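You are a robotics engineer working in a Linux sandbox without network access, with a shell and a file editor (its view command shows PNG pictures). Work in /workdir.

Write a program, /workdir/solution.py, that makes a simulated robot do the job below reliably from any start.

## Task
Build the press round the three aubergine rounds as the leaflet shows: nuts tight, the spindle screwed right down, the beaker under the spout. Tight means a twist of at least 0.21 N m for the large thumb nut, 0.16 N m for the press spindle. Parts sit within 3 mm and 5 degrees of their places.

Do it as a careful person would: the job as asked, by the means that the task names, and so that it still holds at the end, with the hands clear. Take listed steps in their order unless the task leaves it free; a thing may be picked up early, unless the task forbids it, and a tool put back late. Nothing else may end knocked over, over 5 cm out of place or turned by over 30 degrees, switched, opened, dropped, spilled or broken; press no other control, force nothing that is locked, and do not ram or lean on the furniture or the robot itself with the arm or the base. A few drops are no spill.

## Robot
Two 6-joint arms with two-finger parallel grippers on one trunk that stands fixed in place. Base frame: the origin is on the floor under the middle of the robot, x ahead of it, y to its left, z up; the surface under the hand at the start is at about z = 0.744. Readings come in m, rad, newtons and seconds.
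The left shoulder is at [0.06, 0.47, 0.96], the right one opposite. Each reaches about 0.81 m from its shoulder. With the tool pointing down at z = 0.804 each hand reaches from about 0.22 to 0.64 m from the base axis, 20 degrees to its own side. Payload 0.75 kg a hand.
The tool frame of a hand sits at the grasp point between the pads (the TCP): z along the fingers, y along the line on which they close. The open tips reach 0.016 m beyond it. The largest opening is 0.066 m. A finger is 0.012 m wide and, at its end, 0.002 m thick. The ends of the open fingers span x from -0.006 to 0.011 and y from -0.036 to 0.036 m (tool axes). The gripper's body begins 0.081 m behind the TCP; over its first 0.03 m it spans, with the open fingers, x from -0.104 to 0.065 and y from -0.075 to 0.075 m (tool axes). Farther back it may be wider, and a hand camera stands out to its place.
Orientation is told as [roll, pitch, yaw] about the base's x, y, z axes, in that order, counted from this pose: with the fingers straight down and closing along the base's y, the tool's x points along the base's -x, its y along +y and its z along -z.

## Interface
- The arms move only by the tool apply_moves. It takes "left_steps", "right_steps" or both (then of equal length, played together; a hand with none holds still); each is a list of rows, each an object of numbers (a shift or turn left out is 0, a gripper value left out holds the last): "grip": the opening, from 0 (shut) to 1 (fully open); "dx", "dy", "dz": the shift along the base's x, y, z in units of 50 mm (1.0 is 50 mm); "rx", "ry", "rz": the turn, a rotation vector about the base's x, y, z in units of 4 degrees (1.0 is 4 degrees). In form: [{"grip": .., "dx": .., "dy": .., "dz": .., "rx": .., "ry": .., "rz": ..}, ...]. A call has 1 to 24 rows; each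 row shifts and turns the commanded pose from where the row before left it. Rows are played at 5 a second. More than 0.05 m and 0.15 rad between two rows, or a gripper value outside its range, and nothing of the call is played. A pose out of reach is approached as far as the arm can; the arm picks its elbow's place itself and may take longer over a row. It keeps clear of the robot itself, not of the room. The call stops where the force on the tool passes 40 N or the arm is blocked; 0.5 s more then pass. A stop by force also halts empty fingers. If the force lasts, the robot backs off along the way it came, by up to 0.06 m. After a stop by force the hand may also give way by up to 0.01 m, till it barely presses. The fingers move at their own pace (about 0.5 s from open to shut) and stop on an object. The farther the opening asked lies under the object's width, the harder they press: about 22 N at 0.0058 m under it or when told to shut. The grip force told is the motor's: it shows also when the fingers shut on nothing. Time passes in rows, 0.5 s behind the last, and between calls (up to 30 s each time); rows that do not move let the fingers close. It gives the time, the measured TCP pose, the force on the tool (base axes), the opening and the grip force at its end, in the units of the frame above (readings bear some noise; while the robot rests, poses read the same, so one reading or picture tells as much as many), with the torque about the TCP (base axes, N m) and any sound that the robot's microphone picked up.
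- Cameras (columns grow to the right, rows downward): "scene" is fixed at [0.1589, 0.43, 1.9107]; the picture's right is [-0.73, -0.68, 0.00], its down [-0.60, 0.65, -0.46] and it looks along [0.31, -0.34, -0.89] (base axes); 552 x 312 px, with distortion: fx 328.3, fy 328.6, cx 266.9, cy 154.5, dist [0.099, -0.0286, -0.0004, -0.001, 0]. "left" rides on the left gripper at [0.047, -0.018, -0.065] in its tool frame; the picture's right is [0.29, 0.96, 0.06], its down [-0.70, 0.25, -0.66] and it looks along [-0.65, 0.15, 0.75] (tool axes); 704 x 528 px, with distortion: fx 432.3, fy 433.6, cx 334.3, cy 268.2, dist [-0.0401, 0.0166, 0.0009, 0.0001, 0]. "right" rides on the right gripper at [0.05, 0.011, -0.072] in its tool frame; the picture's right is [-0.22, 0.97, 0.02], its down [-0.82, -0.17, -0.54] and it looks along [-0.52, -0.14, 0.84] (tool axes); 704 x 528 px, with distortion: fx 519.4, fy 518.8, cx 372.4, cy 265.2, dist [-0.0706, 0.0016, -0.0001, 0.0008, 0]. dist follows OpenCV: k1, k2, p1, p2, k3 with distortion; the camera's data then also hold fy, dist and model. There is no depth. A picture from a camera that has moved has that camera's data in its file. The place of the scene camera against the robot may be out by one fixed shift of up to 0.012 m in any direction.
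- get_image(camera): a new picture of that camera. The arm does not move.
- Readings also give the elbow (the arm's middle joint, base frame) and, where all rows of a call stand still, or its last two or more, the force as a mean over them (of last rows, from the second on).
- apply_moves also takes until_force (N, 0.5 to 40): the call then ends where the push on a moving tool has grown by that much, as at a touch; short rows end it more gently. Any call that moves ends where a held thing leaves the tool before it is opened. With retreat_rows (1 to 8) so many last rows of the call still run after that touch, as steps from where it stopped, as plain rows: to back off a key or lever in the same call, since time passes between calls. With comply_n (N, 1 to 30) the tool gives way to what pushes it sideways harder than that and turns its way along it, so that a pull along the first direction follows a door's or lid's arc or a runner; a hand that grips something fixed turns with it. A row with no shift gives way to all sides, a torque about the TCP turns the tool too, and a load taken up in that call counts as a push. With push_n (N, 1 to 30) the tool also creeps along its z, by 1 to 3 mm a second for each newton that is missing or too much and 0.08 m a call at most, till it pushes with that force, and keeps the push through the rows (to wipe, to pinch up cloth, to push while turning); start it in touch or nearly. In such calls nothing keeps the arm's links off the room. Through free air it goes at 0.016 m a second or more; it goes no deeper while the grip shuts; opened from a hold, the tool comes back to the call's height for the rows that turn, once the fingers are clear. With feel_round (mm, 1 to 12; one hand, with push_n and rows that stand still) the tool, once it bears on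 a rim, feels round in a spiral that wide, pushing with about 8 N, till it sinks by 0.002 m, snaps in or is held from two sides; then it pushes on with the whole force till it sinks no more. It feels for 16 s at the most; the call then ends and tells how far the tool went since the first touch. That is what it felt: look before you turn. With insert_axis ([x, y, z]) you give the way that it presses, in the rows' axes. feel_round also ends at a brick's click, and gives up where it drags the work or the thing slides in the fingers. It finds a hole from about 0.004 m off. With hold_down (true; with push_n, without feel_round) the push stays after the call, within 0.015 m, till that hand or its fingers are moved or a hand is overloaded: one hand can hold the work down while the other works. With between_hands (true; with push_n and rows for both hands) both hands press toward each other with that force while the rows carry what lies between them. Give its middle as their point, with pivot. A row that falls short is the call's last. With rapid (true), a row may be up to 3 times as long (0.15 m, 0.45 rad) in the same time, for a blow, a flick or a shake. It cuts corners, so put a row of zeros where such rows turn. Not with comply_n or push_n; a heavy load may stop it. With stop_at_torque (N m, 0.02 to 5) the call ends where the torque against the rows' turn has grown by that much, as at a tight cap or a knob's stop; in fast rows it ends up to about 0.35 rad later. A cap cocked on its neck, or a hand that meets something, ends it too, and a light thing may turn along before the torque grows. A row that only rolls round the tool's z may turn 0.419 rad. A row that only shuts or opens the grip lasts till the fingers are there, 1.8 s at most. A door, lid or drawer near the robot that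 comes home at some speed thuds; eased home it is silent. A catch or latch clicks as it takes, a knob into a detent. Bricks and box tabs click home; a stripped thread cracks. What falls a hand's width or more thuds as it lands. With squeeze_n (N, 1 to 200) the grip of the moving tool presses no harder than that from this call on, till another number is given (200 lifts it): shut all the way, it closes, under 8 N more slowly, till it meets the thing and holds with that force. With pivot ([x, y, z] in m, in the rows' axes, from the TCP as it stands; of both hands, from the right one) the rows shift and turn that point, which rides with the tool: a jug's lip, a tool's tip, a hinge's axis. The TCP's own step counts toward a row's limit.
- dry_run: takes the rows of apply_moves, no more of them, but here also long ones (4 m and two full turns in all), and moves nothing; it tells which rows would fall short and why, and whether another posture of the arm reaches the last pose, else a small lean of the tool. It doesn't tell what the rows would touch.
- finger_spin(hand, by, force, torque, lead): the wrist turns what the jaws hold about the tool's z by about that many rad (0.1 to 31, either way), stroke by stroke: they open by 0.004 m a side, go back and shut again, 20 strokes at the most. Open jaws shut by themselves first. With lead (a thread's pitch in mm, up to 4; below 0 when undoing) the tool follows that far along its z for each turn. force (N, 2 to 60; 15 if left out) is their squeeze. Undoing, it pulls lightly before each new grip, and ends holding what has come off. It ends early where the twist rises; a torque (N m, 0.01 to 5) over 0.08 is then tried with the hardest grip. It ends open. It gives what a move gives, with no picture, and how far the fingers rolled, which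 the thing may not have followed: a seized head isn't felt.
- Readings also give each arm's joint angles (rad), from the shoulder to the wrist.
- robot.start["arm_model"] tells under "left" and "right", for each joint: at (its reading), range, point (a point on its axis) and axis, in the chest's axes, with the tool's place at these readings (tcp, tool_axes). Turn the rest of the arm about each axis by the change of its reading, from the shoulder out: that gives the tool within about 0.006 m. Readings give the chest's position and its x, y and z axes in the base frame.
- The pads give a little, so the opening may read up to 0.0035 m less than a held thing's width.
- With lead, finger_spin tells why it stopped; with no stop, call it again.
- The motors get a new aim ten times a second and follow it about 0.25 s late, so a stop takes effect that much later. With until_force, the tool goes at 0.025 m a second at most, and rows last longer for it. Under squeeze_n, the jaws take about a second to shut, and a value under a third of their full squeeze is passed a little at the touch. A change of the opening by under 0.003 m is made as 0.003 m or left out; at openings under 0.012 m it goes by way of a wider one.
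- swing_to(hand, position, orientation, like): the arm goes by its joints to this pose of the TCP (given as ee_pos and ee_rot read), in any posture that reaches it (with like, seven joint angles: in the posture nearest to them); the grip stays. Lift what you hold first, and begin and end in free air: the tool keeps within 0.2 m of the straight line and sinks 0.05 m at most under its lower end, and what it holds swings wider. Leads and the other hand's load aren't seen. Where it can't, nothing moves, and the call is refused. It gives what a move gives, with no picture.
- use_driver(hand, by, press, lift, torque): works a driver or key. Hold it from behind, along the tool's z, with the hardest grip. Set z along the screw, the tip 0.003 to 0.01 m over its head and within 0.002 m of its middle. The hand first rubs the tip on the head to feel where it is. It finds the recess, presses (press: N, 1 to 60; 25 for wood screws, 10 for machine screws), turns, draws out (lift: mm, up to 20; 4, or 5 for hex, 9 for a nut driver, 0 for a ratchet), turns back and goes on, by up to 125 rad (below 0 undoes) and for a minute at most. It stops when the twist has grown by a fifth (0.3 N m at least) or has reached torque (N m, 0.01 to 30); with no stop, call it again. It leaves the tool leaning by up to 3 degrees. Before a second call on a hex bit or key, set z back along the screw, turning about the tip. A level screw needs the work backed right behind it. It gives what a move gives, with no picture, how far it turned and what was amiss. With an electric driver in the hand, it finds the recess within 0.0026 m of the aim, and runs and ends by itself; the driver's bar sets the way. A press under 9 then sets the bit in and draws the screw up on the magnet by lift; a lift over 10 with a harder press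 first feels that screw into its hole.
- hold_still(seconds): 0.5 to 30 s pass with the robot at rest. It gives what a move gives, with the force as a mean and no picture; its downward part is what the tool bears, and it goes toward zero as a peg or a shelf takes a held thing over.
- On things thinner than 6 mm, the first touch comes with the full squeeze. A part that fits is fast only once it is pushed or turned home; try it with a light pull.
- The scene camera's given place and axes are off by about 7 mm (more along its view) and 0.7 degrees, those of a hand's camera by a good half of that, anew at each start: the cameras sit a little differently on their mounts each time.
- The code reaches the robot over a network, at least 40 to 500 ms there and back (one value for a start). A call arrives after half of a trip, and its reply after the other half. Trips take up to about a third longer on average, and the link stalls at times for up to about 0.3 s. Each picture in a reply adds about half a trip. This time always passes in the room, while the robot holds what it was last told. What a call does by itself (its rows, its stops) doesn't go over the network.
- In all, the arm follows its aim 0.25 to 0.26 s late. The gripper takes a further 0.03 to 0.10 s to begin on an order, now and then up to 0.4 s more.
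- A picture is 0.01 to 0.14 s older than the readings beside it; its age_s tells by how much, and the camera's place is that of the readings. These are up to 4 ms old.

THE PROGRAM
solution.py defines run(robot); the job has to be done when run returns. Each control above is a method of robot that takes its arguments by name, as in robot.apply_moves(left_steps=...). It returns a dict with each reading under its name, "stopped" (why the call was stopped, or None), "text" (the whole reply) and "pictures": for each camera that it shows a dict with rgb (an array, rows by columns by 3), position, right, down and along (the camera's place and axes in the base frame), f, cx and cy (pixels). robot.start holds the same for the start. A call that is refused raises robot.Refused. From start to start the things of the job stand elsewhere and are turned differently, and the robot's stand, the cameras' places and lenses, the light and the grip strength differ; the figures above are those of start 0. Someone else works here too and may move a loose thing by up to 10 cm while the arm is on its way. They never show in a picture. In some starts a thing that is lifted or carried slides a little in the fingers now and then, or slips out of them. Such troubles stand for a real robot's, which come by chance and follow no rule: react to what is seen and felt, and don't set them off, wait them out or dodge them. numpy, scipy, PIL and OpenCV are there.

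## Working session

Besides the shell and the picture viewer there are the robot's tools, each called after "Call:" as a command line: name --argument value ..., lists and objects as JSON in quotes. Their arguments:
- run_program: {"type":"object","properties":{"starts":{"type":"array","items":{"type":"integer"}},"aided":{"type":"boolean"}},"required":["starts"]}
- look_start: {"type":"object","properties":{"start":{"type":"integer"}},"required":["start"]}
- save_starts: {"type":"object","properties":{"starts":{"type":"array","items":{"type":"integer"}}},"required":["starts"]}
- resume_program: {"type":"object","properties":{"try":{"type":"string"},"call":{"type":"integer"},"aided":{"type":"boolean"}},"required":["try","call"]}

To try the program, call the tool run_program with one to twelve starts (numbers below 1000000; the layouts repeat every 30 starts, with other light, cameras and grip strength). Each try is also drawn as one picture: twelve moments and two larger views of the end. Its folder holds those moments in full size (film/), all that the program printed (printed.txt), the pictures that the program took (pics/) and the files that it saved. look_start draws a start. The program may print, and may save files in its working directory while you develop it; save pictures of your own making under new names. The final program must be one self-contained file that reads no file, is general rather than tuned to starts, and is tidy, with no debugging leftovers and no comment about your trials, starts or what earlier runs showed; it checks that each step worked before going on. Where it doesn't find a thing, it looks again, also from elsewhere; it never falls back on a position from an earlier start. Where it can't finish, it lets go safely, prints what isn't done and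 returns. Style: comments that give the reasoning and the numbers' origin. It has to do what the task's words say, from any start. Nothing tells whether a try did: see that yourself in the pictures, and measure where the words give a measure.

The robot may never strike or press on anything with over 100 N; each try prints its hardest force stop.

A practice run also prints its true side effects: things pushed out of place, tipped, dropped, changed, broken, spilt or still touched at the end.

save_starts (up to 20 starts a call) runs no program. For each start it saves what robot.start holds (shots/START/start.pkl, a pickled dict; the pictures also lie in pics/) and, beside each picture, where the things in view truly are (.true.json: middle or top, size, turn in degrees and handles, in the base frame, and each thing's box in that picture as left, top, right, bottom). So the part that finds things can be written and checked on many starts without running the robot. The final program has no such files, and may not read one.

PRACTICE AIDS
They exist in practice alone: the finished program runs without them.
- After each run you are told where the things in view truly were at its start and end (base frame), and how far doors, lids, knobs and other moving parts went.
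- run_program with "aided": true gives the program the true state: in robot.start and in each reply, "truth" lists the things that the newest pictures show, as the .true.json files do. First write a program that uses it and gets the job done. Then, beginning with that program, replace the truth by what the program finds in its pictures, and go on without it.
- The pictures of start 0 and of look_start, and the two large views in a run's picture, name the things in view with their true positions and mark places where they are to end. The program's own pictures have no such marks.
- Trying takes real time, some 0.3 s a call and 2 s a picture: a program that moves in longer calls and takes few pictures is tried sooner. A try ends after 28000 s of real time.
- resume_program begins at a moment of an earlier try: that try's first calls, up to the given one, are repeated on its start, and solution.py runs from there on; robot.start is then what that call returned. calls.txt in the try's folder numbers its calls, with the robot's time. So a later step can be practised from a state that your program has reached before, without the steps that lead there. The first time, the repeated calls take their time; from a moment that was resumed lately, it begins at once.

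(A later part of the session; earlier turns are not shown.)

Call:
run_program --starts '[6,9,19,8,11,25]' --aided true

```text
start 6: the program ran to its end; ended at 486 s after 216 calls; force stops 0; side effects: none; picture: runs/024_start6/film.png
truly, at the start (base frame, m): aubergine round middle [0.432, -0.162, 0.758], turned -76.0 degrees; aubergine round middle [0.459, -0.217, 0.758], turned -92.0 degrees; aubergine round middle [0.456, -0.3, 0.758], turned -92.0 degrees; post sleeve middle [0.594, -0.297, 0.773], turned 178.0 degrees; post sleeve middle [0.515, -0.301, 0.773], turned -2.0 degrees; press hoop middle [0.654, -0.23, 0.756], turned 99.0 degrees; press stave middle [0.474, 0.193, 0.796], turned 88.0 degrees; press stave middle [0.476, 0.249, 0.796], turned 88.0 degrees; press stave middle [0.478, 0.304, 0.796], turned 89.0 degrees; press stave middle [0.481, 0.359, 0.796], turned -92.0 degrees; press stave middle [0.537, 0.191, 0.796], turned -90.0 degrees; press stave middle [0.517, 0.234, 0.796], turned 94.0 degrees; press stave middle [0.52, 0.295, 0.796], turned 95.0 degrees; press stave middle [0.543, 0.357, 0.796], turned 88.0 degrees; pressing plate middle [0.532, -0.232, 0.768], turned 11.0 degrees; press crossbar middle [0.599, 0.452, 0.755], turned 109.0 degrees
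truly, at the end (base frame, m): aubergine round middle [0.452, -0.166, 0.758], turned -80.0 degrees; aubergine round middle [0.475, -0.222, 0.758], turned -96.0 degrees; aubergine round middle [0.467, -0.305, 0.758], turned -96.0 degrees; post sleeve middle [0.605, -0.31, 0.773], turned 175.0 degrees; post sleeve middle [0.526, -0.309, 0.773], turned -6.0 degrees; press hoop middle [0.669, -0.247, 0.756], turned 95.0 degrees; press stave middle [0.52, 0.186, 0.796], turned 84.0 degrees; press stave middle [0.521, 0.242, 0.796], turned 84.0 degrees; press stave middle [0.527, 0.297, 0.796], turned 86.0 degrees; press stave middle [0.533, 0.352, 0.796], turned -96.0 degrees; press stave middle [0.578, 0.18, 0.796], turned -93.0 degrees; press stave middle [0.561, 0.224, 0.796], turned 90.0 degrees; press stave middle [0.568, 0.285, 0.796], turned 92.0 degrees; press stave middle [0.595, 0.346, 0.796], turned 84.0 degrees; pressing plate middle [0.548, -0.242, 0.768], turned 8.0 degrees; press crossbar middle [0.536, 0.028, 0.932], turned -91.0 degrees
spindle0 Mishap('no hand can take the spindle to its place')

start 9: the program ran to its end; ended at 820 s after 359 calls; force stops 0; side effects: none; picture: runs/024_start9/film.png
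truly, at the start (base frame, m): aubergine round middle [0.497, -0.119, 0.759], turned 82.0 degrees; aubergine round middle [0.478, -0.222, 0.759], turned -89.0 degrees; aubergine round middle [0.479, -0.306, 0.759], turned -89.0 degrees; post sleeve middle [0.607, -0.398, 0.763], turned 93.0 degrees; post sleeve middle [0.688, -0.377, 0.774], turned -105.0 degrees; press hoop middle [0.678, -0.251, 0.757], turned -66.0 degrees; press stave middle [0.473, 0.191, 0.797], turned 94.0 degrees; press stave middle [0.448, 0.237, 0.797], turned 94.0 degrees; press stave middle [0.496, 0.293, 0.797], turned 75.0 degrees; press stave middle [0.471, 0.359, 0.797], turned -89.0 degrees; press stave middle [0.512, 0.205, 0.797], turned 83.0 degrees; press stave middle [0.536, 0.248, 0.797], turned 91.0 degrees; press stave middle [0.535, 0.303, 0.797], turned 91.0 degrees; press stave middle [0.535, 0.359, 0.797], turned 91.0 degrees; pressing plate middle [0.56, -0.229, 0.769], turned 28.0 degrees; press crossbar middle [0.615, 0.465, 0.752], turned -9.0 degrees
truly, at the end (base frame, m): aubergine round middle [0.494, -0.119, 0.759], turned 82.0 degrees; aubergine round middle [0.477, -0.222, 0.759], turned -89.0 degrees; aubergine round middle [0.478, -0.306, 0.759], turned -89.0 degrees; post sleeve middle [0.607, -0.398, 0.763], turned 93.0 degrees; post sleeve middle [0.687, -0.376, 0.774], turned -105.0 degrees; press hoop middle [0.676, -0.25, 0.757], turned -66.0 degrees; press stave middle [0.47, 0.192, 0.797], turned 94.0 degrees; press stave middle [0.445, 0.237, 0.797], turned 95.0 degrees; press stave middle [0.492, 0.293, 0.797], turned 75.0 degrees; press stave middle [0.468, 0.359, 0.797], turned -89.0 degrees; press stave middle [0.508, 0.205, 0.797],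 turned 83.0 degrees; press stave middle [0.532, 0.248, 0.797], turned 91.0 degrees; press stave middle [0.531, 0.304, 0.797], turned 91.0 degrees; press stave middle [0.531, 0.36, 0.797], turned 91.0 degrees; pressing plate middle [0.558, -0.229, 0.769], turned 28.0 degrees; press crossbar middle [0.544, 0.02, 0.935], turned -90.0 degrees

start 19: the program ran to its end; ended at 1954 s after 746 calls; force stops 0; side effects: none; picture: runs/024_start19/film.png
truly, at the start (base frame, m): aubergine round middle [0.477, -0.12, 0.753], turned 76.0 degrees; aubergine round middle [0.488, -0.189, 0.753], turned -86.0 degrees; aubergine round middle [0.494, -0.273, 0.753], turned -86.0 degrees; post sleeve middle [0.558, -0.341, 0.768], turned -19.0 degrees; post sleeve middle [0.607, -0.357, 0.757], turned -129.0 degrees; press hoop middle [0.741, -0.275, 0.751], turned -18.0 degrees; press stave middle [0.457, 0.221, 0.791], turned 94.0 degrees; press stave middle [0.426, 0.274, 0.791], turned 95.0 degrees; press stave middle [0.449, 0.332, 0.791], turned 94.0 degrees; press stave middle [0.445, 0.387, 0.791], turned -86.0 degrees; press stave middle [0.52, 0.226, 0.791], turned 94.0 degrees; press stave middle [0.489, 0.282, 0.791], turned 95.0 degrees; press stave middle [0.512, 0.336, 0.791], turned -85.0 degrees; press stave middle [0.508, 0.392, 0.791], turned 92.0 degrees; pressing plate middle [0.559, -0.164, 0.763], turned -167.0 degrees; press crossbar middle [0.627, 0.49, 0.748], turned -2.0 degrees
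truly, at the end (base frame, m): aubergine round middle [0.479, -0.12, 0.753], turned 76.0 degrees; aubergine round middle [0.49, -0.19, 0.753], turned -86.0 degrees; aubergine round middle [0.496, -0.273, 0.753], turned -86.0 degrees; post sleeve middle [0.56, -0.341, 0.768], turned -19.0 degrees; post sleeve middle [0.607, -0.357, 0.757], turned -129.0 degrees; press hoop middle [0.743, -0.275, 0.751], turned -18.0 degrees; press stave middle [0.46, 0.221, 0.791], turned 94.0 degrees; press stave middle [0.429, 0.274, 0.791], turned 95.0 degrees; press stave middle [0.452, 0.332, 0.791], turned 94.0 degrees; press stave middle [0.448, 0.387, 0.791], turned -86.0 degrees; press stave middle [0.523, 0.225, 0.791], turned 94.0 degrees; press stave middle [0.492, 0.281, 0.791], turned 94.0 degrees; press stave middle [0.515, 0.336, 0.791], turned -85.0 degrees; press stave middle [0.511, 0.391, 0.791], turned 92.0 degrees; pressing plate middle [0.561, -0.164, 0.763], turned -167.0 degrees; press crossbar middle [0.54, 0.062, 0.928], turned -86.0 degrees
spindle0 Mishap('a spindle is not to be found')

start 8: the program ran to its end; ended at 583 s after 239 calls; force stops 0; side effects: none; picture: runs/024_start8/film.png
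truly, at the start (base frame, m): aubergine round middle [0.47, -0.177, 0.752], turned -100.0 degrees; aubergine round middle [0.478, -0.256, 0.752], turned -90.0 degrees; aubergine round middle [0.477, -0.341, 0.752], turned -90.0 degrees; post sleeve middle [0.551, -0.34, 0.767], turned -174.0 degrees; post sleeve middle [0.603, -0.455, 0.743], turned 176.0 degrees; press hoop middle [0.718, -0.37, 0.75], turned 94.0 degrees; press stave middle [0.477, 0.168, 0.791], turned 90.0 degrees; press stave middle [0.477, 0.225, 0.791], turned 87.0 degrees; press stave middle [0.477, 0.282, 0.791], turned 90.0 degrees; press stave middle [0.478, 0.339, 0.791], turned -90.0 degrees; press stave middle [0.542, 0.167, 0.791], turned 90.0 degrees; press stave middle [0.542, 0.224, 0.791], turned 90.0 degrees; press stave middle [0.542, 0.282, 0.791], turned 90.0 degrees; press stave middle [0.542, 0.339, 0.791], turned 90.0 degrees; pressing plate middle [0.586, -0.234, 0.762], turned 153.0 degrees; press crossbar middle [0.627, 0.271, 0.751], turned -77.0 degrees
truly, at the end (base frame, m): aubergine round middle [0.47, -0.177, 0.752], turned -100.0 degrees; aubergine round middle [0.478, -0.256, 0.752], turned -90.0 degrees; aubergine round middle [0.477, -0.341, 0.752], turned -90.0 degrees; post sleeve middle [0.551, -0.34, 0.767], turned -174.0 degrees; post sleeve middle [0.603, -0.455, 0.743], turned 176.0 degrees; press hoop middle [0.717, -0.37, 0.75], turned 94.0 degrees; press stave middle [0.477, 0.168, 0.791], turned 90.0 degrees; press stave middle [0.477, 0.225, 0.791], turned 87.0 degrees; press stave middle [0.477, 0.282, 0.791], turned 90.0 degrees; press stave middle [0.478, 0.339, 0.791], turned -90.0 degrees; press stave middle [0.542, 0.167, 0.791],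 turned 90.0 degrees; press stave middle [0.542, 0.224, 0.791], turned 90.0 degrees; press stave middle [0.542, 0.282, 0.791], turned 90.0 degrees; press stave middle [0.542, 0.339, 0.791], turned 90.0 degrees; pressing plate middle [0.585, -0.234, 0.762], turned 153.0 degrees; press crossbar middle [0.544, -0.004, 0.931], turned -87.0 degrees
spindle0 Mishap('no hand can take the spindle to its place')

start 11: the program ran to its end; ended at 778 s after 339 calls; force stops 0; side effects: none; picture: runs/024_start11/film.png
truly, at the start (base frame, m): aubergine round middle [0.494, -0.083, 0.769], turned -162.0 degrees; aubergine round middle [0.51, -0.21, 0.769], turned -88.0 degrees; aubergine round middle [0.513, -0.295, 0.769], turned -88.0 degrees; post sleeve middle [0.658, -0.396, 0.772], turned -63.0 degrees; post sleeve middle [0.572, -0.311, 0.784], turned -39.0 degrees; press hoop middle [0.774, -0.326, 0.765], turned -101.0 degrees; press stave middle [0.47, 0.21, 0.808], turned 80.0 degrees; press stave middle [0.463, 0.271, 0.808], turned 72.0 degrees; press stave middle [0.489, 0.325, 0.808], turned -85.0 degrees; press stave middle [0.487, 0.382, 0.808], turned -88.0 degrees; press stave middle [0.557, 0.214, 0.808], turned 92.0 degrees; press stave middle [0.531, 0.266, 0.808], turned -91.0 degrees; press stave middle [0.533, 0.32, 0.808], turned 94.0 degrees; press stave middle [0.551, 0.384, 0.808], turned 92.0 degrees; pressing plate middle [0.589, -0.213, 0.779], turned 157.0 degrees; press crossbar middle [0.616, 0.27, 0.768], turned 105.0 degrees
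truly, at the end (base frame, m): aubergine round middle [0.494, -0.083, 0.769], turned -162.0 degrees; aubergine round middle [0.51, -0.21, 0.769], turned -88.0 degrees; aubergine round middle [0.513, -0.295, 0.769], turned -88.0 degrees; post sleeve middle [0.658, -0.396, 0.772], turned -63.0 degrees; post sleeve middle [0.573, -0.311, 0.784], turned -40.0 degrees; press hoop middle [0.775, -0.328, 0.765], turned -100.0 degrees; press stave middle [0.471, 0.209, 0.808], turned 80.0 degrees; press stave middle [0.464, 0.271, 0.808], turned 72.0 degrees; press stave middle [0.49, 0.325, 0.808], turned -85.0 degrees; press stave middle [0.488, 0.382, 0.808], turned -88.0 degrees; press stave middle [0.558, 0.213, 0.808], turned 92.0 degrees; press stave middle [0.557, 0.252, 0.781], turned -105.0 degrees; press stave middle [0.534, 0.32, 0.808], turned 94.0 degrees; press stave middle [0.552, 0.384, 0.808], turned 92.0 degrees; pressing plate middle [0.59, -0.213, 0.779], turned 157.0 degrees; press crossbar middle [0.572, 0.043, 0.948], turned 92.0 degrees

start 25: the program ran to its end; ended at 516 s after 229 calls; force stops 0; side effects: none; picture: runs/024_start25/film.png
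truly, at the start (base frame, m): aubergine round middle [0.465, -0.155, 0.769], turned 1.0 degrees; aubergine round middle [0.483, -0.253, 0.769], turned -91.0 degrees; aubergine round middle [0.481, -0.34, 0.769], turned -91.0 degrees; post sleeve middle [0.628, -0.41, 0.785], turned -80.0 degrees; post sleeve middle [0.53, -0.404, 0.785], turned -45.0 degrees; press hoop middle [0.75, -0.313, 0.767], turned 131.0 degrees; press stave middle [0.487, 0.177, 0.809], turned -94.0 degrees; press stave middle [0.466, 0.243, 0.809], turned 77.0 degrees; press stave middle [0.489, 0.293, 0.809], turned 89.0 degrees; press stave middle [0.49, 0.351, 0.809], turned -91.0 degrees; press stave middle [0.553, 0.176, 0.809], turned 89.0 degrees; press stave middle [0.554, 0.234, 0.809], turned 89.0 degrees; press stave middle [0.555, 0.292, 0.809], turned 89.0 degrees; press stave middle [0.556, 0.35, 0.809], turned 92.0 degrees; pressing plate middle [0.575, -0.264, 0.78], turned 91.0 degrees; press crossbar middle [0.619, 0.341, 0.768], turned -84.0 degrees
truly, at the end (base frame, m): aubergine round middle [0.465, -0.155, 0.769], turned 1.0 degrees; aubergine round middle [0.483, -0.253, 0.769], turned -91.0 degrees; aubergine round middle [0.481, -0.341, 0.769], turned -91.0 degrees; post sleeve middle [0.628, -0.41, 0.785], turned -80.0 degrees; post sleeve middle [0.53, -0.404, 0.785], turned -45.0 degrees; press hoop middle [0.75, -0.313, 0.767], turned 131.0 degrees; press stave middle [0.488, 0.177, 0.809], turned -94.0 degrees; press stave middle [0.466, 0.243, 0.809], turned 77.0 degrees; press stave middle [0.489, 0.293, 0.809], turned 89.0 degrees; press stave middle [0.49, 0.351, 0.809], turned -91.0 degrees; press stave middle [0.553, 0.176, 0.809], turned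 89.0 degrees; press stave middle [0.554, 0.234, 0.809], turned 89.0 degrees; press stave middle [0.555, 0.292, 0.809], turned 89.0 degrees; press stave middle [0.556, 0.35, 0.809], turned 92.0 degrees; pressing plate middle [0.575, -0.264, 0.78], turned 91.0 degrees; press crossbar middle [0.554, 0.002, 0.952], turned -87.0 degrees
spindle0 Lost('the spindle is not where it was')
```

```bash
cd /workdir && ls && wc -l src/*.py && cat build.sh && cat dev/r1.py dev/k.py dev/h.py && cat dev/lg.sh
```

```text
build.sh
dev
pics
runs
shots
solution.py
src
start0
tile.py
tmp
   216 src/10_geometry.py
   115 src/20_shapes.py
   235 src/30_vision.py
    82 src/35_finding.py
    78 src/40_kinematics.py
   260 src/50_arms.py
   181 src/60_room.py
   137 src/62_kinds.py
   109 src/65_planning.py
   233 src/70_bench.py
   275 src/80_handling.py
   105 src/90_job.py
  2026 total
#!/bin/bash
# ./build.sh [extra dev files...]
cd /workdir; python - "$@" <<'P'
import sys,glob
open('solution.py','w').write('\n\n\n'.join(open(f).read().strip('\n') for f in sorted(glob.glob('src/*.py'))+sys.argv[1:])+'\n')
compile(open('solution.py').read(),'solution.py','exec')
P
wc -l solution.py
def run(robot):
    b=Builder(Rig(Counted(robot)))
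    def attempt(name,f,*a):
        try: r=b.persist(f,*a); save(b,name); return r
        except Exception as e:
            note('FAILED',name,traceback.format_exc()); print(name,repr(e)); save(b,'fail_'+name)
            b.persist(b.recover)
    try:
        b.survey(); save(b,'survey')
        T,orders=b.work_place()
        attempt('slid',b.slide_press,T,8*MM)
        for k in [b.kinds[i] for i in KINDS]:
            if k is b.kinds[-1]: attempt('back',b.slide_press,b.board.T@shift(-.012),15*MM)
            for i,pl in enumerate(orders[k]):
                n=k.name.split()[-1]+str(i); p=attempt(n,b.fit,k,pl)
                if p and k.pitch: attempt(n+'t',b.tighten,p)
        b.recover(); save(b,'end')
    except Exception as e:
        note(traceback.format_exc()); print(repr(e)); save(b,'end')
KINDS=(5,7,8)
# ---- dev harness
import pickle,time,traceback,os
LOG=open('log.txt','w'); CALLS=[0]; T0=time.time(); SHOWN=[0]
np.set_printoptions(precision=2,suppress=True,linewidth=250)
def _f(a):
    if isinstance(a,(float,np.floating)): return f'{a:.3f}'
    if isinstance(a,list) and a and isinstance(a[0],(float,np.floating)): return str(np.array(a))
    return str(a)
def note(*a,show=None):
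    tag=''
    if show:
        pics,bodies,others=show; ims=[]
        for p in pics:
            im=(255*(p.rgb[...,::-1]/255.)**.8).astype(np.uint8).copy()
            for b in bodies:
                o=Outline(p,b,[*bodies,*others])
                if not len(o.pixels): continue
                off,w=p.nearest_edges(o.pixels,o.normals,3)
                for u,of,ww in zip(o.pixels,off,w): cv2.circle(im,tuple(np.round(u*8).astype(int)),5,(0,255,0) if ww>0 and abs(of)<1 else (255,100,0),-1,cv2.LINE_AA,3)
            ims.append(im[::-1,::-1])
        tag=f'v{CALLS[0]:04d}.jpg'; cv2.imwrite(tag,np.hstack(ims),[1,88])
    print(f'{CALLS[0]} {time.time()-T0:.0f}s',*map(_f,a),tag,file=LOG,flush=True)
TRACE=open('trace.txt','w')
def trace(arm,path,touching,through):
    r=arm.rig.reply
    print(CALLS[0],f"{r['clock']:.0f}",arm.side[0],len(path),'T' if touching else 'F',int(through),gap(arm.T,arm.true_pose(path[-1]))*1000,'dq',(arm.q-path[-1])*1000,'way',arm.way.astype(int),'q',arm.q,'F',r[arm.side+'_contact_force'],r[arm.side+'_torque'],f'{arm.opening*1000:.1f}',file=TRACE,flush=True)
class Counted:
    def __init__(s,r): s.r=r; s.start=r.start; s.Refused=r.Refused
    def __getattr__(s,k):
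        if k.startswith('__'): raise AttributeError(k)
        def f(**a):
            out=getattr(s.r,k)(**a); CALLS[0]+=1
            if out.get('stopped'): note('STOP',out['stopped'])
            t=out.get('text','')
            for l in t.split('\n'):
                if 'sound' in l.lower() or 'heard' in l.lower(): note('SOUND',l[:200])
            if out.get('truth'):
                for t in out['truth']: print(CALLS[0],t,file=TR,flush=True)
            return out
        return f
    def __reduce__(s): return (int,(0,))
TR=open('truth.txt','w')
class _P(pickle.Pickler):
    def persistent_id(s,o):
        if isinstance(o,type) and globals().get(o.__name__) is o and o.__module__==Body.__module__: return o.__name__
class _U(pickle.Unpickler):
    def persistent_load(s,k): return globals()[k]
def save(b,name):
    _P(open(f'cp_{name}.pkl','wb')).dump((CALLS[0],b)); note('CHECKPOINT',name)
def load(robot,f):
    CALLS[0],b=_U(open(f,'rb')).load(); b.rig.robot=Counted(robot); s=b.board.shape.mm/MM
    new={k.name:k for k in leaflet(s)}; b.kinds=list(new.values()); b.press.shape=base_shape(s); b.board.shape=board_shape(s)
    if any(k in f for k in ('019_','020_')):
        for o in (b.press,b.board): o.T=shift(z=-1.9*s*MM)@o.T
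        for p in b.parts:
            if p.place is not None: p.place=shift(z=1.9*s*MM)@p.place
            elif p not in (b.rig.left.held,b.rig.right.held): p.T=shift(z=-1.2*MM)@p.T
        if hasattr(b,'pl'): b.pl=shift(z=1.9*s*MM)@b.pl
    for p in b.parts: p.kind=new[p.kind.name]; p.shape=p.kind.shape
    return b
#!/bin/bash
# lg.sh run start [from to]
awk -v a=${3:-0} -v b=${4:-99999} '$1+0>=a && $1+0<=b' /workdir/runs/$1_start$2/log.txt | grep -v ' press \[' | cut -c1-170
```

```bash
cd /workdir && cat src/00* src/10_geometry.py src/20_shapes.py 2>/dev/null
```

```text
import itertools
from functools import cache, cached_property, lru_cache

import cv2
import numpy as np
from scipy.sparse.csgraph import dijkstra
from scipy.spatial import cKDTree
from scipy.spatial.transform import Rotation

MM = 0.001
DEG = np.pi / 180
EX, EY, UP = np.eye(3)


# ---------------------------------------------------------------- geometry

def frame(R=None, p=(0, 0, 0)):
    T = np.eye(4)
    if R is not None:
        T[:3, :3] = R
    T[:3, 3] = p
    return T


def shift(x=0.0, y=0.0, z=0.0):
    return frame(None, (x, y, z))


def rot(v):
    return cv2.Rodrigues(np.array(v, float))[0]


def rotvec(R):
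    return Rotation.from_matrix(R[:3, :3]).as_rotvec()


def turn(axis, angle):
    return frame(rot(np.multiply(axis, angle)))


def inv(T):
    return frame(T[:3, :3].T, -T[:3, :3].T @ T[:3, 3])


def put(T, points):
    return np.asarray(points, float) @ T[..., :3, :3].swapaxes(-1, -2) + (T[:3, 3] if T.ndim == 2 else T[:, None, :3, 3])


def nudged(T, x):
    """T shifted by x[:3] and turned by x[3:] about its own origin, in the outer axes."""
    return frame(rot(x[3:6]) @ T[:3, :3], T[:3, 3] + x[:3])


def gap(A, B):
    """The nudge that takes B to A."""
    return np.r_[A[:3, 3] - B[:3, 3], rotvec(A[:3, :3] @ B[:3, :3].T)]


def norm(v):
    return np.linalg.norm(v, axis=-1)


def unit(v):
    return v / (np.linalg.norm(v, axis=-1, keepdims=True) + 1e-12)


def dot(a, b):
    return (a * b).sum(-1, keepdims=True)


def heading(v):
    return np.arctan2(v[1], v[0])


def wrap(angle, period=2 * np.pi):
    return (angle + period / 2) % period - period / 2


def angle_between(a, b):
    return np.arctan2(norm(np.cross(a, b)), a @ b)


def ngon(n, apothem):
    a = (np.arange(n) - 0.5) * 2 * np.pi / n
    return np.c_[np.cos(a), np.sin(a)] * apothem / np.cos(np.pi / n)


def rectangle(x, y):
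    (x0, x1), (y0, y1) = sorted(x), sorted(y)
    return [(x0, y0), (x1, y0), (x1, y1), (x0, y1)]


class Shape:
    """Convex solids and the edges that a camera sees of them. Built in mm, kept in m."""

    def __init__(self, scale=1.0, step=2.5):
        self.mm = scale * MM
        self.step = step
        self.rows = np.zeros((0, 15))
        self.solids = []
        self.corners = []

    def count(self, length):
        return max(1, round(length / self.step))

    def _add(self, points, tangent, face_a, face_b, bevel, radius, weight):
        n = len(points)
        axes = [np.broadcast_to(v, (n, 3)) for v in (tangent, face_a, face_b)]
        rest = np.tile([bevel * self.mm, radius * self.mm, weight], (n, 1))
        self.rows = np.r_[self.rows, np.hstack([points * self.mm, *axes, rest])]

    def line(self, a, b, face_a=UP, face_b=UP, bevel=0, weight=1, radius=0):
        a, b = np.array(a, float), np.array(b, float)
        n = self.count(norm(b - a))
        points = a + np.outer((np.arange(n) + 0.5) / n, b - a)
        self._add(points, unit(b - a), face_a, face_b, bevel, radius, weight)
        return self

    def circle(self, r, z, at=(0, 0), face=1, wall=0, bevel=0, weight=1):
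        """A round edge of an upper (face 1) or lower face; its wall looks out (1), in (-1) or isn't seen."""
        n = max(20, self.count(2 * np.pi * r))
        a = np.arange(n) * 2 * np.pi / n
        out = np.c_[np.cos(a), np.sin(a), 0 * a]
        self._add(out * r + [*at, z], np.cross(UP, out), UP * face, out * wall if wall else UP * face,
                  bevel, 0, weight)
        return self

    def loft(self, low, high, bevel=0, top=1, foot=1, sides=1):
        """The solid between two level polygons; top, foot and sides weigh its edges."""
        low, high = np.array(low, float), np.array(high, float)
        walls = unit(np.cross(np.roll(low, -1, 0) - low, high - low))
        offsets = np.r_[dot(walls, low)[:, 0], high[0, 2], -low[0, 2]]
        self.solids.append(np.c_[np.r_[walls, [UP, -UP]], offsets * self.mm])
        self.corners.append(np.r_[low, high] * self.mm)
        for i in range(len(low)):
            if top:
                self.line(high[i - 1], high[i], UP, walls[i - 1], bevel, top)
            if foot:
                self.line(low[i - 1], low[i], -UP, walls[i - 1], bevel, foot)
            if sides:
                self.line(low[i], high[i], walls[i - 1], walls[i], bevel, sides)
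        return self

    def prism(self, outline, z0, z1, **edges):
        return self.loft([(*p, z0) for p in outline], [(*p, z1) for p in outline], **edges)

    def box(self, x, y, z, **edges):
        return self.prism(rectangle(x, y), *z, **edges)

    def block(self, x, y, z):
        return self.box(x, y, z, top=0, foot=0, sides=0)

    def cylinder(self, r, z0, z1, at=(0, 0), bevel=0, top=1, foot=1, sides=1):
        self.prism(ngon(16, r * 0.99) + at, z0, z1, top=0, foot=0, sides=0)
        if top:
            self.circle(r, z1, at, 1, 1, bevel, top)
        if foot:
            self.circle(r, z0, at, -1, 1, bevel, foot)
        if sides:
            for side in (1, -1):
                self.line([*at, z0], [*at, z1], weight=sides, radius=side * r)
        return self

    def join(self, other, T, weight=1.0):
        R = T[:3, :3]
        rows = other.rows.copy()
        rows[:, :12] = (rows[:, :12].reshape(-1, 3) @ R.T).reshape(-1, 12)
        rows[:, :3] += T[:3, 3]
        rows[:, 14] *= weight
        self.rows = np.r_[self.rows, rows[rows[:, 14] > 0]]
        for planes, corners in zip(other.solids, other.corners):
            normals = planes[:, :3] @ R.T
            self.solids.append(np.c_[normals, planes[:, 3] + normals @ T[:3, 3]])
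            self.corners.append(put(T, corners))
        return self

    def edges(self, eye):
        """Edge points as seen from eye, their tangents and weights (0 where they face away)."""
        P, T, A, B = (self.rows[:, i:i + 3] for i in (0, 3, 6, 9))
        bevel, radius = self.rows[:, 12:13], self.rows[:, 13:14]
        sight = eye - P
        sees_a, sees_b = dot(sight, A) > 0, dot(sight, B) > 0
        across = sight - T * dot(sight, T)
        far = norm(across)[:, None] + 1e-9
        aside = np.cross(T, across) / far
        # A rounded edge shows its middle as a crease, but its grazing line as an outline.
        middle = unit(A + B)
        out = np.where(sees_a & sees_b, middle, aside * np.sign(dot(aside, middle)))
        P = P + bevel * (out - (A + B) / (1 + dot(A, B)))
        # The outline of a round wall is where the sight grazes it.
        k = np.clip(radius / far, -0.99, 0.99)
        P = P + radius * (aside * np.sqrt(1 - k * k) + across / far * k)
        soft = sees_a & sees_b & (bevel > 0.8 * MM)
        weight = (sees_a | sees_b | (radius != 0)) * np.where(soft, 0.25, 1.0)
        return P, T, weight[:, 0] * self.rows[:, 14]

    def hides(self, points, eye, grow):
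        """Which of the points lie behind this shape, grown by so much, as seen from eye."""
        hidden = np.zeros(len(points), bool)
        ray = unit(points - eye)
        for planes, corners in zip(self.solids, self.corners):
            middle = corners.mean(0)
            reach = norm(corners - middle).max() + abs(grow)
            near = np.flatnonzero((middle - eye) @ (middle - eye) - (ray @ (middle - eye)) ** 2 < reach ** 2)
            if len(near):
                a = points[near] @ planes[:, :3].T - planes[:, 3] - grow
                b = eye @ planes[:, :3].T - planes[:, 3] - grow
                t = a / (a - b + 1e-12)
                enter = np.where(a > 0, np.where(b > 0, 2, t), 0).max(1)
                leave = np.where((a <= 0) & (b > 0), t, 1).min(1)
                hidden[near] |= enter < leave
        return hidden

    def holds(self, points):
        """Which of the points lie inside this shape."""
        return np.any([(points @ planes[:, :3].T < planes[:, 3]).all(-1) for planes in self.solids], 0)
# ---------------------------------------------------------------- the things
# Sizes are in mm, measured in pictures of a full-size kit; all parts of a kit share one scale.

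class Body:
    def __init__(self, shape, T):
        self.shape, self.T = shape, T


POST_Y, POST_TOP, STUD_TOP = 85, 190, 228
BLOCK_TOP, SLOT_BOTTOM, FLOOR = 64, 59, 73.9


def base_shape(scale):
    """The origin is under the middle of the foot, the spout points along -x."""
    shape = Shape(scale, 3)
    shape.box((-61.8, 61.8), (-99.8, 99.8), (2.5, 10.4), bevel=2)
    shape.box((-119.1, -61), (-29.7, 29.7), (2.5, 5.4), bevel=1)
    shape.cylinder(27, 10.4, 49.4, top=0, foot=0, sides=0)
    shape.cylinder(65.9, 49.4, 70, bevel=1).circle(62.6, 70)
    shape.prism(ngon(8, 56.8), 70, FLOOR, foot=0, sides=0)
    shape.box((-78, -64), (-7.9, 7.9), (50.3, 57.8), bevel=1.5)
    for k in range(8):
        slot = put(turn(UP, k * np.pi / 4), [(*p, FLOOR) for p in rectangle((39.45, 52.6), (-13.55, 13.55))])
        for i in range(4):
            shape.line(slot[i - 1], slot[i])
    for side in (1, -1):
        shape.box((-15.7, 15.7), (side * 69, side * 99.4), (10.4, BLOCK_TOP), bevel=1.5, foot=0.2, top=0.5)
        shape.cylinder(7.9, BLOCK_TOP, POST_TOP, (0, side * POST_Y), bevel=1, foot=0)
        shape.cylinder(3.75, POST_TOP, STUD_TOP, (0, side * POST_Y), bevel=1, foot=0)
    return shape


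BOARD = 12


def board_shape(scale):
    """The board with its racks, pegs and stand, and the leaflet behind it. The origin is the press's place."""
    shape = Shape(scale, 5).box((-139.3, 199.7), (-439.2, 439.2), (-BOARD, 0), bevel=1.5, foot=0.3)
    for x in (-91.6, -23.5):
        for side in (1, -1):
            shape.box((x + side * 7.2, x + side * 14.7), (158.8, 380.1), (0, 16))
        shape.block((x - 7, x + 7), (146.6, 165), (0, 16)).block((x - 7, x + 7), (374, 392.3), (0, 16))
    for y in (-344.4, -404.4):
        shape.cylinder(7.1, 0, 13.6, (5.2, y))
    shape.cylinder(16.7, 0, 38.6, (140.7, 344.6)).circle(6.7, 38.6, (140.7, 344.6))
    low, high = ([(*p, z) for p in rectangle(x, (-218, 218))] for x, z in (((215, 400), -BOARD), ((325, 400), 305)))
    return shape.loft(low, high, top=0, foot=0, sides=0)


def hoop_shape(scale):
    shape = Shape(scale)
    outer, inner = ngon(20, 58.4), ngon(20, 54.7)
    for k in range(20):
        shape.prism([inner[k - 1], outer[k - 1], outer[k], inner[k]], 0, 14, top=0, foot=0, sides=0)
    for z, face in ((13.8, 1), (0.2, -1)):
        shape.circle(58.7, z, face=face, wall=1).circle(54.7, z, face=face, wall=-1)
        shape.circle(8.7, z, (0, POST_Y), face).circle(8.7, z, (0, -POST_Y), face)
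    return shape.box((-14.9, 14.9), (56, 99.8), (0.2, 13.8)).box((-14.9, 14.9), (-56, -99.8), (0.2, 13.8))


def plate_shape(scale):
    shape = Shape(scale, 2).cylinder(36.8, 0, 11.8, bevel=0.7, foot=0).circle(36.8, 1.5, face=-1, wall=1)
    return shape.cylinder(11.4, 11.8, 40.4, bevel=0.7, foot=0.5)


def crossbar_shape(scale):
    shape = Shape(scale).box((-15.9, 15.9), (-103, 103), (0.1, 15.9))
    for (z, face), (y, r) in itertools.product(((15.9, 1), (0.1, -1)), ((0, 6.6), (POST_Y, 4.5), (-POST_Y, 4.5))):
        shape.circle(r, z, (0, y), face)
    return shape


def nut_shape(scale):
    shape = Shape(scale, 1.5).prism(ngon(12, 15.5), 4.8, 14.8, sides=0).cylinder(9.3, 0, 4.8, top=0)
    for side in (1, -1):
        shape.line((0, 0, 4.8), (0, 0, 14.8), radius=15.8 * side)
    return shape.circle(4.1, 14.8).circle(4.1, 0, face=-1)


def spindle_shape(scale):
    shape = Shape(scale, 1.5).cylinder(5.6, 0, 35.7, bevel=1, top=0).cylinder(9.6, 35.7, 39.9)
    return shape.cylinder(6, 39.9, 59.3, top=0.5, foot=0.5).prism(ngon(8, 20.2), 59.3, 73.1, bevel=0.3)


def beaker_shape(scale):
    return Shape(scale, 2).cylinder(22.2, 0, 37.4, bevel=1, foot=0).circle(21.6, 2.4, face=-1, wall=1).circle(18.8, 37.4)


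def finger_section(z, x0, x1, inner, outer, taper):
    return [(x0, inner, z), (x1, inner, z), (x1 - taper, outer, z), (x0 + taper, outer, z)]


def fingers_shape(opening):
    """Both fingers in the tool frame. Only their ends bear edges: these show the camera where it sits."""
    tip = finger_section(15.8, -1.6, 8.95, 0.27, 0.4, 0)
    pad = finger_section(-10, -9.9, 17.1, 2.3, 12.8, 3.5)
    knuckle = finger_section(-42, -22, 29, 3, 31, 5)
    root = finger_section(-70, -24, 29, 3, 42, 3)
    finger = Shape(step=1).loft(pad, tip, foot=0)
    finger.loft(knuckle, pad, top=0, foot=0, sides=0).loft(root, knuckle, top=0, foot=0, sides=0)
    out = shift(y=opening / 2)
    return Shape(step=1).join(finger, out).join(finger, np.diag([1.0, -1, 1, 1]) @ out)


@cache
def hand_shape(opening_mm):
    """The fingers, their carriages and rail, the bracket, the camera and the wrist."""
    shape, span = fingers_shape(opening_mm * MM), opening_mm / 2 + 42
    shape.block((-26, 30), (-span, span), (-80, -68)).block((-30, 32), (-76, 76), (-100, -80))
    shape.block((-106, -20), (-25, 25), (-138, -90)).block((28, 68), (-32, 32), (-105, -55))
    return shape.block((-32, 36), (-36, 36), (-225, -100))


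def forearm_shape():
    return Shape().block((-40, 300), (-38, 38), (-35, 35))
```

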